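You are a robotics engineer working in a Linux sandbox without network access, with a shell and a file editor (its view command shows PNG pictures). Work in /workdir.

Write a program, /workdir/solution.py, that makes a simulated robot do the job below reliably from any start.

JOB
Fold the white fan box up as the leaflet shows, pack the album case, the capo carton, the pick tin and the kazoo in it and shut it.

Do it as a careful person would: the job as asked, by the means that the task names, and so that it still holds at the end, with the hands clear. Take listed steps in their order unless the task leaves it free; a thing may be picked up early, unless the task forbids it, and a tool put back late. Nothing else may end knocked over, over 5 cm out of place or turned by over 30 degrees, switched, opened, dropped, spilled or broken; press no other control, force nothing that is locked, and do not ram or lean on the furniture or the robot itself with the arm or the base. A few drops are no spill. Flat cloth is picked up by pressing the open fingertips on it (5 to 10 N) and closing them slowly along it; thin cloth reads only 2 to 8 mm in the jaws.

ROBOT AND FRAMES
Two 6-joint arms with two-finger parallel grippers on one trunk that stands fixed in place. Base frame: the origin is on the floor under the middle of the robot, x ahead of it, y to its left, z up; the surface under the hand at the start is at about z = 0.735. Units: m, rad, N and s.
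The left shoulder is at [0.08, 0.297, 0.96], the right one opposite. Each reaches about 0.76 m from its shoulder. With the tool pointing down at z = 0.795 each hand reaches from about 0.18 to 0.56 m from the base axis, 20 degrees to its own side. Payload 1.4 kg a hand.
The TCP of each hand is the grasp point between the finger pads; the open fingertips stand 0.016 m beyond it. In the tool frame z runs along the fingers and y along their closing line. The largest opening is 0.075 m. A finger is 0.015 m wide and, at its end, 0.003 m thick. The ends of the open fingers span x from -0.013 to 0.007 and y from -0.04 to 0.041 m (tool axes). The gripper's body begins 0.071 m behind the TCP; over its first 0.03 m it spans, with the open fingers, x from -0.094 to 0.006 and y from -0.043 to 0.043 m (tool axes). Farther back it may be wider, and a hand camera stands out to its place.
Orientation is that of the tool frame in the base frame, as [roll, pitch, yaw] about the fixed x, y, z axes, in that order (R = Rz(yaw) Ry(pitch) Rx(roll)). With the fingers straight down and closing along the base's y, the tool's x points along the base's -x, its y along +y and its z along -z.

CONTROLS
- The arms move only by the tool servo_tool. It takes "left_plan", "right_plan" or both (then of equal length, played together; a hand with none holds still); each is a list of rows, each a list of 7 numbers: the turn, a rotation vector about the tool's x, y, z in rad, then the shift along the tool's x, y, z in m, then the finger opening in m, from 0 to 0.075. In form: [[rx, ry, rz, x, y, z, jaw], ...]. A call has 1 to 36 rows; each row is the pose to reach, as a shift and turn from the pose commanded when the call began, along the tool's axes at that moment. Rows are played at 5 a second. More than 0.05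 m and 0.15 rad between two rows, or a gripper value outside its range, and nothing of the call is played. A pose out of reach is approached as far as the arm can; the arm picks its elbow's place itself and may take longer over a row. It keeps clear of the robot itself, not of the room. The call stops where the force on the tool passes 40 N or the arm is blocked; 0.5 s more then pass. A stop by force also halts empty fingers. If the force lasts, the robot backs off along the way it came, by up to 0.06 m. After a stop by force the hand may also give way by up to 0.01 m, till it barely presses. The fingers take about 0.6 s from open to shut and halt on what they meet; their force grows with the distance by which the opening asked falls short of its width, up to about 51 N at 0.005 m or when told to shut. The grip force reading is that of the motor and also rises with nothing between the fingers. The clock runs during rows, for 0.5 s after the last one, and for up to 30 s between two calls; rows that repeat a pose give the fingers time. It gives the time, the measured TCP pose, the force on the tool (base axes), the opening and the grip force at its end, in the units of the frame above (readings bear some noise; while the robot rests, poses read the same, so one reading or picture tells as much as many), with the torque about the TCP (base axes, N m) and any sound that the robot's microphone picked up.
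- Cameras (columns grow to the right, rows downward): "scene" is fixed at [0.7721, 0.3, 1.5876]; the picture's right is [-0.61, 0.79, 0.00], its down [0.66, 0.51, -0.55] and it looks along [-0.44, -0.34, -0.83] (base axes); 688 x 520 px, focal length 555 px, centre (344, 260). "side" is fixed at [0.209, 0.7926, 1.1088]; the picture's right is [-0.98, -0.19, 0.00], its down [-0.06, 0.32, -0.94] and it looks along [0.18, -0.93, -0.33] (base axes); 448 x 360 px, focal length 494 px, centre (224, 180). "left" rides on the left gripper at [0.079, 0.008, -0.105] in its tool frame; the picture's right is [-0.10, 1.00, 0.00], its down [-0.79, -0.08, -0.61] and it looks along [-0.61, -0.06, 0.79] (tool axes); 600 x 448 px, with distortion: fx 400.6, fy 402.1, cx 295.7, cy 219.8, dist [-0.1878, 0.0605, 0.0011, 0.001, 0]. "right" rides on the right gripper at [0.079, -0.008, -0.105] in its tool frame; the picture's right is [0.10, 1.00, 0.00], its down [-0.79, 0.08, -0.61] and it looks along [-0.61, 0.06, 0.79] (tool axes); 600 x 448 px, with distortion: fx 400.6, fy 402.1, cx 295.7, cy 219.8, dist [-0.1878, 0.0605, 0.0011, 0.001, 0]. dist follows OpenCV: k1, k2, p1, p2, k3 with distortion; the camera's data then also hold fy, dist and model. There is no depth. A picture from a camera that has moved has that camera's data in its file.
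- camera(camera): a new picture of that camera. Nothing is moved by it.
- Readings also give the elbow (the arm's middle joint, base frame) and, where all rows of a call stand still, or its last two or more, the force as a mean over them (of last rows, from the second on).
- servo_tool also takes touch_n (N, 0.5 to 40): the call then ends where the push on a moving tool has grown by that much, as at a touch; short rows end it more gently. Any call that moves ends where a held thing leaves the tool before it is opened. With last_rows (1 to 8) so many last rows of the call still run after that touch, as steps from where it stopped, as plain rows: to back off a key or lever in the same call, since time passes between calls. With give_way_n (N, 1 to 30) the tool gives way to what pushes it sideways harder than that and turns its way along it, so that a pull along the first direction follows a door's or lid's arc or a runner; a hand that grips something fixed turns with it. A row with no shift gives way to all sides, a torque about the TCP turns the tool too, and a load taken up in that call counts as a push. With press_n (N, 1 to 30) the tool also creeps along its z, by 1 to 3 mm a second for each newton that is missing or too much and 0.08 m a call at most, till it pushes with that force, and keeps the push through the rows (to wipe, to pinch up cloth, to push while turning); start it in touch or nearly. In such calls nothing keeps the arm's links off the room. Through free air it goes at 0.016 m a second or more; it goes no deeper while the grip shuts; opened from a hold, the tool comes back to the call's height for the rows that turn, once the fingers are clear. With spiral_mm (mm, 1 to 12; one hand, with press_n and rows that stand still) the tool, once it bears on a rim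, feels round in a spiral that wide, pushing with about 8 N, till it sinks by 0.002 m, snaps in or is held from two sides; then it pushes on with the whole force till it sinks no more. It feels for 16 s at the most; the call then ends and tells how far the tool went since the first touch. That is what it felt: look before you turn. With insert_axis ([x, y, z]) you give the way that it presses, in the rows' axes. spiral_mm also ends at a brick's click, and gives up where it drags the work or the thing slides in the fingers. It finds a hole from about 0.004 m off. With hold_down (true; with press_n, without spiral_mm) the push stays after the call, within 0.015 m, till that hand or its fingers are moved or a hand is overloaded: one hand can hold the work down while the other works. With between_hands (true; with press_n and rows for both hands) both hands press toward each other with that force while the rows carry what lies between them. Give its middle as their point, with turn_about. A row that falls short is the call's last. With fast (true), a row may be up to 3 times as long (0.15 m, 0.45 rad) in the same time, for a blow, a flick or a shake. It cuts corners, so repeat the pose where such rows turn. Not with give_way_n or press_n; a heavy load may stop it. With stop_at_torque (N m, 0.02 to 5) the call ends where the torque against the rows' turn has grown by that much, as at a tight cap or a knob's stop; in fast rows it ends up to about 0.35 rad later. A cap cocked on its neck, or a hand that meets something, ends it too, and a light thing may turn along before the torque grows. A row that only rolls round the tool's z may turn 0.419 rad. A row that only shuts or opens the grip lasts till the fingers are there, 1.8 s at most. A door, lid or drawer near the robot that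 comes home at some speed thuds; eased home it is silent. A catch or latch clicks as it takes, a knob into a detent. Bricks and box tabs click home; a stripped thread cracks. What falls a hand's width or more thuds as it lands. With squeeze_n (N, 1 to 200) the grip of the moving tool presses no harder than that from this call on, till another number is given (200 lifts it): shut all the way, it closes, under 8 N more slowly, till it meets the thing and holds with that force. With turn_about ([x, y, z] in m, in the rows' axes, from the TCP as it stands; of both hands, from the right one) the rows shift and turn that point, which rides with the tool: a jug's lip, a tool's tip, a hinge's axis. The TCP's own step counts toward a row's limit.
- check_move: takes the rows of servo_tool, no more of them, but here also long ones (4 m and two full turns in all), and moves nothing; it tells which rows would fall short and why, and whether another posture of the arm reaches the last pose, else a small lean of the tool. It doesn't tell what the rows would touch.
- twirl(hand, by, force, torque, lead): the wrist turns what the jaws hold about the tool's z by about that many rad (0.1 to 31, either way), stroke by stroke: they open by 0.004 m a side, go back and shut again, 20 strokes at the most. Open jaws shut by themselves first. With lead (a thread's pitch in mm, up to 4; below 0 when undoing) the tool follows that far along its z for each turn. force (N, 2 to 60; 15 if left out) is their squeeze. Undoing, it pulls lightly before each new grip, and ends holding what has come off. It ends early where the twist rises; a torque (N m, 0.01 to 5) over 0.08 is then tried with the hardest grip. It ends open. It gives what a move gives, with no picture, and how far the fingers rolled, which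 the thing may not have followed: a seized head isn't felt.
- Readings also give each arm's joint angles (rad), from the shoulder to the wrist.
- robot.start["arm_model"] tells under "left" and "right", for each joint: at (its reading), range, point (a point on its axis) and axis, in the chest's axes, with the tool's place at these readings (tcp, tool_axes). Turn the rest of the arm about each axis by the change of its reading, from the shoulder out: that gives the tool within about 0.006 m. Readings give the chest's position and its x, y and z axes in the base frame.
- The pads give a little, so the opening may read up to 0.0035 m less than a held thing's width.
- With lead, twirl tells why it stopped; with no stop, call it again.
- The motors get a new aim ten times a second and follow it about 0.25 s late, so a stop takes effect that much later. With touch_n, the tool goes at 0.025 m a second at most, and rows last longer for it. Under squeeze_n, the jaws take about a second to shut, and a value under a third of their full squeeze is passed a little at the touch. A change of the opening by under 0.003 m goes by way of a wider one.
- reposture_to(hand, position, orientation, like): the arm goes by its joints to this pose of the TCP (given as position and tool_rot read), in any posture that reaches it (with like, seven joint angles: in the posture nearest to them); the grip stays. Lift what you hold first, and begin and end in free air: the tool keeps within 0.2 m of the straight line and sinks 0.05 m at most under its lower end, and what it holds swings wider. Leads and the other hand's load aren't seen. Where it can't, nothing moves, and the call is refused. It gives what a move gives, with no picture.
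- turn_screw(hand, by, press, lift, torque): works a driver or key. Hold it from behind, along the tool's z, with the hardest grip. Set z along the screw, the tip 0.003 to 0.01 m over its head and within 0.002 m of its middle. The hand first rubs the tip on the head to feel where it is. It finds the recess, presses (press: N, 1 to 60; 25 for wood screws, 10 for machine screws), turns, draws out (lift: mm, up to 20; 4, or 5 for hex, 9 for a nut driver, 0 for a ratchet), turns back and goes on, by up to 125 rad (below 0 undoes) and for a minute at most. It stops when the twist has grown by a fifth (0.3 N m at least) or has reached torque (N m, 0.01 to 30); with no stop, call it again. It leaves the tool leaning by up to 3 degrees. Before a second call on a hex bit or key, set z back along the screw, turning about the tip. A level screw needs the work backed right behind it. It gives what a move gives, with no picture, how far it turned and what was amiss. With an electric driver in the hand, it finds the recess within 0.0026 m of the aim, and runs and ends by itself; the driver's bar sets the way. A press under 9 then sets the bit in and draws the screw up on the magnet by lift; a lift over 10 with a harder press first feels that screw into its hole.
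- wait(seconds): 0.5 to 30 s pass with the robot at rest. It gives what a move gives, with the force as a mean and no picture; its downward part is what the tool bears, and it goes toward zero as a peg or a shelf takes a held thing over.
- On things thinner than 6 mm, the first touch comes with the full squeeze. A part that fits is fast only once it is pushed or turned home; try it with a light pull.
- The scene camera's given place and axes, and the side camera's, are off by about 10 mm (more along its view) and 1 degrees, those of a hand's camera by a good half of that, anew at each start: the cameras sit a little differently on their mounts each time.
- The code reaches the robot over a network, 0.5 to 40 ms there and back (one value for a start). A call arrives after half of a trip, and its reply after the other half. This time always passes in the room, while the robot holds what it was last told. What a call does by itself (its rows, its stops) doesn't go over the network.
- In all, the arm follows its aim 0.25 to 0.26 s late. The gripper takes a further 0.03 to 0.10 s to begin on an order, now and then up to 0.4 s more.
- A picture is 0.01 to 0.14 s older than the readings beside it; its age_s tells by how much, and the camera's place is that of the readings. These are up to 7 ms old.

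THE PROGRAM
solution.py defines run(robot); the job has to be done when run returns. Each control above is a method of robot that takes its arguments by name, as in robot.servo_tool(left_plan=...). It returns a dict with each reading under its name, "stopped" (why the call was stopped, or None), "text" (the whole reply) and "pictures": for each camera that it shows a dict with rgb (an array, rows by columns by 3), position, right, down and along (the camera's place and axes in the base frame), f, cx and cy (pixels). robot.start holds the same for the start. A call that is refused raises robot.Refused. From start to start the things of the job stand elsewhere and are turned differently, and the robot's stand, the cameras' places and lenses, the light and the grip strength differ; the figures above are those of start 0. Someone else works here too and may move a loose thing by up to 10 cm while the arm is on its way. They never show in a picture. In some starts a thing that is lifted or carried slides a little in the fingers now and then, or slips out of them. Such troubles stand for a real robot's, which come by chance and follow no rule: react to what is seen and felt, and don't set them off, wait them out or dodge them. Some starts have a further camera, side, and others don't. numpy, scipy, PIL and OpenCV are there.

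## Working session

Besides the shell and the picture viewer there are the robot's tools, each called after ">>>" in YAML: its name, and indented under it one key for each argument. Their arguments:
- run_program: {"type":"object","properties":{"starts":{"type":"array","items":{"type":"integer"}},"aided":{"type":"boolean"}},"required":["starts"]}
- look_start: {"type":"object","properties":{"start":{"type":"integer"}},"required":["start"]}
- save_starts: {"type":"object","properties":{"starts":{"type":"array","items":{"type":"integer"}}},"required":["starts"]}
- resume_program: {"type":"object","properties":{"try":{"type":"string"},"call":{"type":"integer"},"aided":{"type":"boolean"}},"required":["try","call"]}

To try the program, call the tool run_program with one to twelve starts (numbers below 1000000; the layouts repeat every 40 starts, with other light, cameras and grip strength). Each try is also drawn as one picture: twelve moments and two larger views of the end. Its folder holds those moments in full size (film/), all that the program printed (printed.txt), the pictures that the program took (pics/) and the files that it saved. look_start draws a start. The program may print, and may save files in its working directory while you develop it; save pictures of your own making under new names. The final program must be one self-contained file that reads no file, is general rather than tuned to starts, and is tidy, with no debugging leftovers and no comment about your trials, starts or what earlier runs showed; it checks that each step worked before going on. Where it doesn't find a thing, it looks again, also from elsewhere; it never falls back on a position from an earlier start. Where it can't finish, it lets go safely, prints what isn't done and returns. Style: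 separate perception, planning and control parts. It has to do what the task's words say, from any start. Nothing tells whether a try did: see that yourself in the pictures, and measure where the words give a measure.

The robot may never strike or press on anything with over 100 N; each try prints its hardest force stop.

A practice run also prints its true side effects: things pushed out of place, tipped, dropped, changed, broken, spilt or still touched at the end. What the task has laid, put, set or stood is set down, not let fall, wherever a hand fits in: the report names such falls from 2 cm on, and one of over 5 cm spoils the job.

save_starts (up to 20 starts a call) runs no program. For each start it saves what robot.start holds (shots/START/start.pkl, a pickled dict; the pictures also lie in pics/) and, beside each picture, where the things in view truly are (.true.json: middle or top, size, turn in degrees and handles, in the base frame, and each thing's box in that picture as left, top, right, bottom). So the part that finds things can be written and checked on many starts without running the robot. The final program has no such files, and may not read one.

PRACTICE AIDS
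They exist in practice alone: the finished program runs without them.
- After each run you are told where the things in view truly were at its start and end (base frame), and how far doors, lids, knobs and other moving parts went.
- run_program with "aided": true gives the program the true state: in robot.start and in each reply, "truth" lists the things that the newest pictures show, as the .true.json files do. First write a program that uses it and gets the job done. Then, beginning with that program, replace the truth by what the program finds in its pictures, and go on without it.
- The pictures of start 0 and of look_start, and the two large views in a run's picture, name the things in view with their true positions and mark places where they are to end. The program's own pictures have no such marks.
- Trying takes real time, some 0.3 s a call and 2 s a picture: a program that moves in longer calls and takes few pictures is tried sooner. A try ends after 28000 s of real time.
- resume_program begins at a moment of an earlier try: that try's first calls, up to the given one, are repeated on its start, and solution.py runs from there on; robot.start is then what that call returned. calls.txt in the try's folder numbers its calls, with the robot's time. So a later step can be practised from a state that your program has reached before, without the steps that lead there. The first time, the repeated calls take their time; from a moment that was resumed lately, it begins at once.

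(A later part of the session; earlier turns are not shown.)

```bash
cd /workdir; cat solution.py; wc -l dev/*.py
```

```text
import sys; sys.path.insert(0,'/workdir/dev')
from prim import *
@guarded
def run(robot,G):
    g=Rig2(robot,'/workdir/runs/055_start0/down.pkl'); G.append(g); B=g.box()
    shut(g,B,34); g.cam('scene')
   29 dev/coll.py
   30 dev/dry.py
   87 dev/fit0.py
   32 dev/fit1.py
   54 dev/kin.py
   16 dev/layouts.py
  168 dev/lib.py
   13 dev/model.py
   12 dev/mont.py
   19 dev/over.py
    8 dev/plot.py
  282 dev/prim.py
   12 dev/topv.py
   19 dev/vis.py
  781 total
```

```bash
cd /workdir; cat dev/lib.py; cat dev/kin.py
```

```text
import pickle, time
import numpy as np
from kin import *
np.set_printoptions(precision=4,suppress=True,linewidth=170)
def lerp(A,B,f):
    return T(A[:3,:3]@rv(f*vr(A[:3,:3].T@B[:3,:3])),A[:3,3]+f*(B[:3,3]-A[:3,3]))
def gap(A,B): return np.linalg.norm(B[:3,3]-A[:3,3]),np.linalg.norm(vr(A[:3,:3].T@B[:3,:3]))
def ori(yaw=0,lean=0,toward=0):
    """tool down, turned by yaw about z, then fingers leaned by `lean` toward heading `toward` (deg)"""
    t=np.radians(toward)
    return rv(np.radians(lean)*np.array([np.sin(t),-np.cos(t),0]))@rv(Z*np.radians(yaw))@DOWN
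class Rig:
    def __init__(s,robot):
        s.robot=robot; s.r=robot.start; s.log=[]; s.n=0
        if 'left_position' not in s.r: s.r=robot.wait(seconds=0.5)
        s.cmd={h:pose(s.r,h) for h in SGN}; s.jaw={h:min(.075,s.r[h+'_width']) for h in SGN}
        s.truth=robot.start.get('truth')
    def pose(s,h): return pose(s.r,h)
    def p(s,h): return np.array(s.r[h+'_position'])
    def f(s,h): return np.array(s.r.get(h+'_mean force',s.r[h+'_contact_force']))
    def rec(s,r,**k):
        s.truth=list({t['name']:t for t in (s.truth or [])+r.get('truth',[])}.values())
        s.log.append(dict(r={a:b for a,b in s.r.items() if a!='pictures'},cmd=dict(s.cmd),truth=s.truth,**k))
    def rows(s,plans,**kw):
        a={}
        for h,pl in plans.items():
            I=inv(s.cmd[h]); a[h+'_plan']=[[*map(float,vr((I@M)[:3,:3])),*map(float,(I@M)[:3,3]),float(j)] for M,j in pl]
        s.r=r=s.robot.servo_tool(**a,**kw); s.n+=1
        for h,pl in plans.items():
            s.cmd[h]=pl[-1][0] if not r['stopped'] else s.pose(h); s.jaw[h]=pl[-1][1]
        if r['stopped']: print('  stopped:',r['stopped'])
        for l in r['text'].split('\n'):
            if 'out of reach' in l: print('  !',l[:260]); s.rec(r); raise RuntimeError('short')
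            if not l.startswith(('left_','right_','chest','time','taken','left joints','right joints')): print('  *',l[:200])
        s.rec(r); return r
    def path(s,h,ways,jaw=None,v=0.04,w=0.13):
        out=[];A=s.cmd[h]; j=s.jaw[h] if jaw is None else jaw
        for B in ways:
            if isinstance(B,tuple): B,j=B
            d,a=gap(A,B); n=max(1,int(np.ceil(max(d/v,a/w))))
            out+=[(lerp(A,B,(k+1)/n),j) for k in range(n)]; A=B
        return out
    def go(s,h,*ways,jaw=None,v=0.04,w=0.13,hold=0,**kw):
        pl=s.path(h,ways,jaw,v,w); pl+=[pl[-1]]*hold
        for k in range(0,len(pl),36):
            r=s.rows({h:pl[k:k+36]},**kw)
            if r['stopped']: break
        return r
    def wait(s,t=0.5):
        s.r=s.robot.wait(seconds=t); s.n+=1; s.rec(s.r); [print('  *',l[:200]) for l in s.r['text'].split('\n') if not l.startswith(('left_','right_','chest','time','taken','left joints','right joints'))]
    def cam(s,*cs):
        for c in cs:
            r=s.robot.camera(camera=c); s.n+=1; s.rec(r,cam=c,pic=r['pictures'][c],n=s.n)
        return r['pictures'][c]
    def ang(s,n): return s.th().get(n,{}).get('now',0.)
    def th(s): return {t['name'].replace('white fan box ',''):t for t in s.truth}
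    def box(s):
        t=s.th(); b=t['white fan box']; yaw=np.radians(b['yaw']+180)
        R=rv(Z*yaw); back=.0815*(1-np.cos(np.radians(b['tilt']))) if b['tilt']>5 else 0
        return T(R,np.array([b['centre'][0],b['centre'][1],0.735])+R[:,1]*back)
    def angles(s):
        t=s.th(); b=t['white fan box']
        old=s.__dict__.setdefault('shown',{}); new={n:v['now'] for n,v in sorted(t.items()) if 'now' in v and abs(v['now']-old.get(n,0))>1.2}; old.update(new)
        return f"box {b['centre'][0]*1000:.0f},{b['centre'][1]*1000:.0f} y{b['yaw']%360-180:.0f} t{b['tilt']} | "+' '.join(f"{''.join(w[0] for w in n.split()).upper()}={v:.0f}" for n,v in new.items())
    def err(s,h):
        E=s.pose(h); C=s.cmd[h]
        return (E[:3,3]-C[:3,3])*1000,np.degrees(vr(E[:3,:3]@C[:3,:3].T))
    def save(s): pickle.dump(s.log,open('log.pkl','wb'))
def grav(h,q):
    M,pts,ax=fk(h,q,True)
    ms=[(1,(pts[1]+pts[2])/2,1.3),(2,(pts[2]+pts[3])/2,0.9),(3,pts[3]*.5+pts[4]*.5,0.45),(4,pts[4]+M[:3,2]*0.02,0.4),(5,pts[4]+M[:3,2]*0.08,0.55)]
    return np.array([sum(ax[j]@np.cross(p-pts[j],-Z*9.81*m) for k,p,m in ms if k>=j) for j in range(6)])
CAL0={'right':(np.radians([0.69,-0.32,-1.22,-0.83,1.6,-2.17]),np.radians([0,0.03,0.44,0.37,-0.36,0])),
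      'left':(np.radians([-0.63,1.73,-3.89,3.26,1.93,1.48]),np.radians([0,-0.07,0.37,1.56,-0.72,0]))}
def to_true(h,M):
    q=ik(h,M)[0]; return fk(h,q+CAL0[h][0]+CAL0[h][1]*grav(h,q))
def to_read(h,M):
    q=ik(h,M)[0]; return fk(h,q-CAL0[h][0]-CAL0[h][1]*grav(h,q))
def jac(h,q):
    M,pts,ax=fk(h,q,True)
    return np.array([np.r_[np.cross(a,M[:3,3]-p),a] for p,a in zip(pts,ax)]).T
def band(h,q): return np.radians([0.26,0.17+0.08*abs(grav(h,q)[1]),0.55,0.35,0.42,0.46])
KP=np.array([80,80,80,12,12,10.])
FLEX=np.radians([0.02,0.02,0.14,0.14,0.14,0.14])
TIP=np.array([0.003,0,0.016])
def wrench(M,F,at):
    F=np.atleast_2d(np.asarray(F,float)); at=np.atleast_2d(at)
    return np.r_[F.sum(0),np.cross(at@M[:3,:3].T,F).sum(0)]
class Rig2(Rig):
    """moves given as true poses, with friction and load feed-forward"""
    def __init__(s,robot,state=None):
        super().__init__(robot)
        s.q={h:ik(h,s.pose(h))[0] for h in SGN}; s.dir={h:np.zeros(6) for h in SGN}
        s.F={h:np.zeros(6) for h in SGN}; s.des={h:s.true(h) for h in SGN}; s.mem={}
        if state:
            import glob
            d=pickle.load(open(state,'rb')); s.__dict__.update(d)
        else:
            for h in SGN:
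                M=s.pose(h); s.r=robot.reposture_to(hand=h,position=list(M[:3,3]),orientation=list(s.r[h+'_tool_rot'])); s.cmd[h]=M; s.n+=1
    def mark(s,name):
        pickle.dump({k:getattr(s,k) for k in('q','dir','des','F','cmd','jaw','n','mem','truth')},open(f'{name}.pkl','wb')); print('MARK',name,'call',s.n)
    def true(s,h):
        if type(s.robot).__name__=='Dry' and hasattr(s,'des'): return s.des[h]
        q=ik(h,to_true(h,s.pose(h)))[0]; return fk(h,q-FLEX*(jac(h,q).T@s.F[h]))
    def tip(s,h,B=None,at=TIP):
        p=s.true(h)@np.r_[at,1]
        return (p if B is None else inv(B)@p)[:3]*1000
    def load(s,h):
        q=ik(h,s.pose(h))[0]; dq=ik(h,s.cmd[h])[0]-q-band(h,q)*s.dir[h]
        J=jac(h,q); J=J[:3]+np.cross(J[3:].T,s.pose(h)[:3,:3]@TIP).T
        w=1/(band(h,q)*KP); return np.linalg.lstsq(J.T*w[:,None],KP*dq*w,rcond=None)[0]
    def steps(s,h,ways,v,w):
        out=[];A=s.des[h];F=s.F[h];j=s.jaw[h]
        for W in ways:
            if not isinstance(W,dict): W={'M':W}
            Bm=W.get('M',A); F2=wrench(Bm,W['F'],W.get('at',TIP)) if 'F' in W else F; j2=W.get('jaw',j)
            d,a=gap(A,Bm); n=W.get('n') or max(1,int(np.ceil(max(d/W.get('v',v),a/w,np.linalg.norm(F2[:3]-F[:3])/4))))
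            out+=[(lerp(A,Bm,(k+1)/n),F+(F2-F)*(k+1)/n,j+(j2-j)*(k+1)/n if W.get('slow') else j2) for k in range(n)]; A,F,j=Bm,F2,j2
        return out
    def move(s,left=None,right=None,v=0.03,w=0.1,**kw):
        P={h:s.steps(h,x,v,w) for h,x in(('left',left),('right',right)) if x}
        n=max(map(len,P.values())); plans={}
        for h,pl in P.items():
            pl+=[pl[-1]]*(n-len(pl)); plans[h]=[]; worst=9
            for M,F,j in pl:
                q,m=ik(h,to_read(h,M)); worst=min(worst,m,ik(h,M)[1]); b=band(h,q)
                s.dir[h]=np.clip(s.dir[h]+(q-s.q[h])/np.radians(0.15),-1,1); s.q[h]=q
                J=jac(h,q); tau=J.T@F
                plans[h].append((fk(h,q+b*s.dir[h]+tau*(1/KP+FLEX)),j,0.06 if np.linalg.norm(F[:3])>7 else 0.13))
            if worst<-0.05: raise RuntimeError(f'out of reach {h} {worst:.2f}')
            s.des[h],s.F[h]=pl[-1][0],pl[-1][1]
        if type(s.robot).__name__=='Dry':
            import coll
            C=[{h:ik(h,plans[h][k][0] if h in plans else s.cmd[h])[0] for h in SGN} for k in range(n)]+[{h:ik(h,to_read(h,P[h][k][0] if h in P else s.des[h]))[0] for h in SGN} for k in range(n)]
            a=min(coll.armarm(c['left'],c['right']) for c in C); b=min((*coll.plate(h,c[h]),h) for c in C for h in plans)
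            if a[0]<.025 or b[0]<.02: import sys; print('call',s.n,'arm %.3f'%a[0],a[1:],'plate %.3f'%b[0],b[1:],file=sys.stderr)
        fine={h:[] for h in plans}; last={h:s.cmd[h] for h in plans}
        for k in range(n):
            m=1
            for h in plans:
                d,a=gap(last[h],plans[h][k][0]); dq=np.abs(ik(h,last[h])[0]-ik(h,plans[h][k][0])[0])*[1,1,1,.7,.7,.5]; m=max(m,int(np.ceil(max(d/0.048,a/0.145,dq.max()/plans[h][k][2]))))
            for h in plans:
                fine[h]+=[(lerp(last[h],plans[h][k][0],(i+1)/m),plans[h][k][1]) for i in range(m)]; last[h]=plans[h][k][0]
        plans=fine; n=max(map(len,plans.values()))
        for k in range(0,n,36):
            r=s.rows({h:p[k:k+36] for h,p in plans.items()},**kw)
            if r['stopped']:
                for h in SGN: s.cmd[h]=s.pose(h) if h in plans else s.cmd[h]
                for h in plans: s.F[h]=np.zeros(6); s.des[h]=s.true(h); s.q[h]=ik(h,s.pose(h))[0]; s.dir[h]=np.zeros(6)
                if 'left the tool' not in r['stopped']: raise RuntimeError('stopped')
                break
        return r
def at(B,p,R,tip=TIP):
    """true tool pose with the tip at p (mm, box frame), R in box frame"""
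    return B@T(R,np.asarray(p,float)/1000-R@tip)

def guarded(fn):
    import traceback
    def run(robot):
        np.set_printoptions(precision=1); G=[]
        try: fn(robot,G)
        except Exception as e:
            if type(robot).__name__=='Dry' and 'no fold' not in str(e): raise
            print('EXC',repr(e),[f'{f.name}:{f.lineno}' for f in traceback.extract_tb(e.__traceback__)][1:])
        finally:
            if G: G[0].save()
    return run
import numpy as np
from scipy.spatial.transform import Rotation as Rot
BASE_X, BASE_Y, SH_Z, SH_R = 0.06, 0.3, 0.96, 0.02
UPPER, FORE, FORE_OFF, WRIST, TOOL_Z, TOOL_X = 0.264, 0.245, 0.06, 0.0737, 0.1668, 0.044
LO=np.array([-2.583,-1.536,0.035,-1.536,0.035,-2.059]); HI=np.array([3.019,2.059,3.054,1.536,3.107,2.059])
SGN={'left':1.0,'right':-1.0}
def rv(v):
    x,y,z=v; a=(x*x+y*y+z*z)**.5; K=np.array([[0,-z,y],[z,0,-x],[-y,x,0.]])
    return np.eye(3)+K if a<1e-9 else np.eye(3)+np.sin(a)/a*K+(1-np.cos(a))/a/a*K@K
def vr(R): return Rot.from_matrix(R).as_rotvec()
def rpy(a): return Rot.from_euler('xyz',a).as_matrix()
def unit(v):
    v=np.asarray(v,float); return v/np.linalg.norm(v)
def T(R,p):
    M=np.eye(4); M[:3,:3]=R; M[:3,3]=p; return M
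def inv(M): return T(M[:3,:3].T,-M[:3,:3].T@M[:3,3])
X,Y,Z=np.eye(3)
DOWN=np.diag([-1.,1,-1])
def fk(side,q,full=False):
    s=SGN[side]; psi=-s*q[0]
    r=np.array([np.cos(psi),np.sin(psi),0]); a=np.cross(Z,r)
    d=lambda t: np.sin(t)*r+np.cos(t)*Z
    b=np.array([BASE_X,s*BASE_Y,SH_Z]); sh=b+SH_R*r
    el=sh+UPPER*d(q[1]); t=q[1]+q[2]
    w=el+FORE*d(t)+FORE_OFF*d(t-np.pi/2); t+=q[3]
    c=w+WRIST*d(t)
    ax6=s*d(t-np.pi/2)
    R=np.column_stack([np.cross(a,d(t)),a,d(t)])
    R=rv(ax6*(q[4]-np.pi/2))@R
    R=R@rv(-s*Z*q[5])
    p=c+R@[TOOL_X,0,TOOL_Z]
    if full: return T(R,p),[b,sh,el,w,c,c],[-s*Z,a,a,a,ax6,-s*R[:,2]]
    return T(R,p)
def ik(side,M):
    s=SGN[side]; R=M[:3,:3]; c=M[:3,3]-R@[TOOL_X,0,TOOL_Z]
    psi=np.arctan2(c[1]-s*BASE_Y,c[0]-BASE_X)
    r=np.array([np.cos(psi),np.sin(psi),0]); a=np.cross(Z,r)
    z=R[:,2]; t=np.arctan2(z@r,z[2])%(2*np.pi)
    d=np.sin(t)*r+np.cos(t)*Z
    q5=np.pi/2+s*np.arcsin(np.clip(z@a,-1,1))
    R0=rv(s*(-np.cos(t)*r+np.sin(t)*Z)*(q5-np.pi/2))@np.column_stack([np.cross(a,d),a,d])
    q6=-s*np.arctan2(R[:,0]@R0[:,1],R[:,0]@R0[:,0])
    w=c-WRIST*d-np.array([BASE_X,s*BASE_Y,SH_Z])-SH_R*r
    L=np.hypot(w@r,w[2]); F=np.hypot(FORE,FORE_OFF)
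    cs=(L*L-UPPER**2-F*F)/(2*UPPER*F)
    over=max(0,cs-1)
    e=np.arccos(np.clip(cs,-1,1))
    q2=np.arctan2(w@r,w[2])-np.arctan2(F*np.sin(e),UPPER+F*np.cos(e))
    q3=e+np.arctan2(FORE_OFF,FORE)
    q=np.array([-s*psi,q2,q3,t-q2-q3,q5,q6])
    margin=min((q-LO).min(),(HI-q).min(),e-0.25-over)
    return q,margin
def q6(r,side): return np.delete(np.array(r[side+'_joint angles']),2)
def pose(r,side): return T(rpy(r[side+'_tool_rot']),r[side+'_position'])
```

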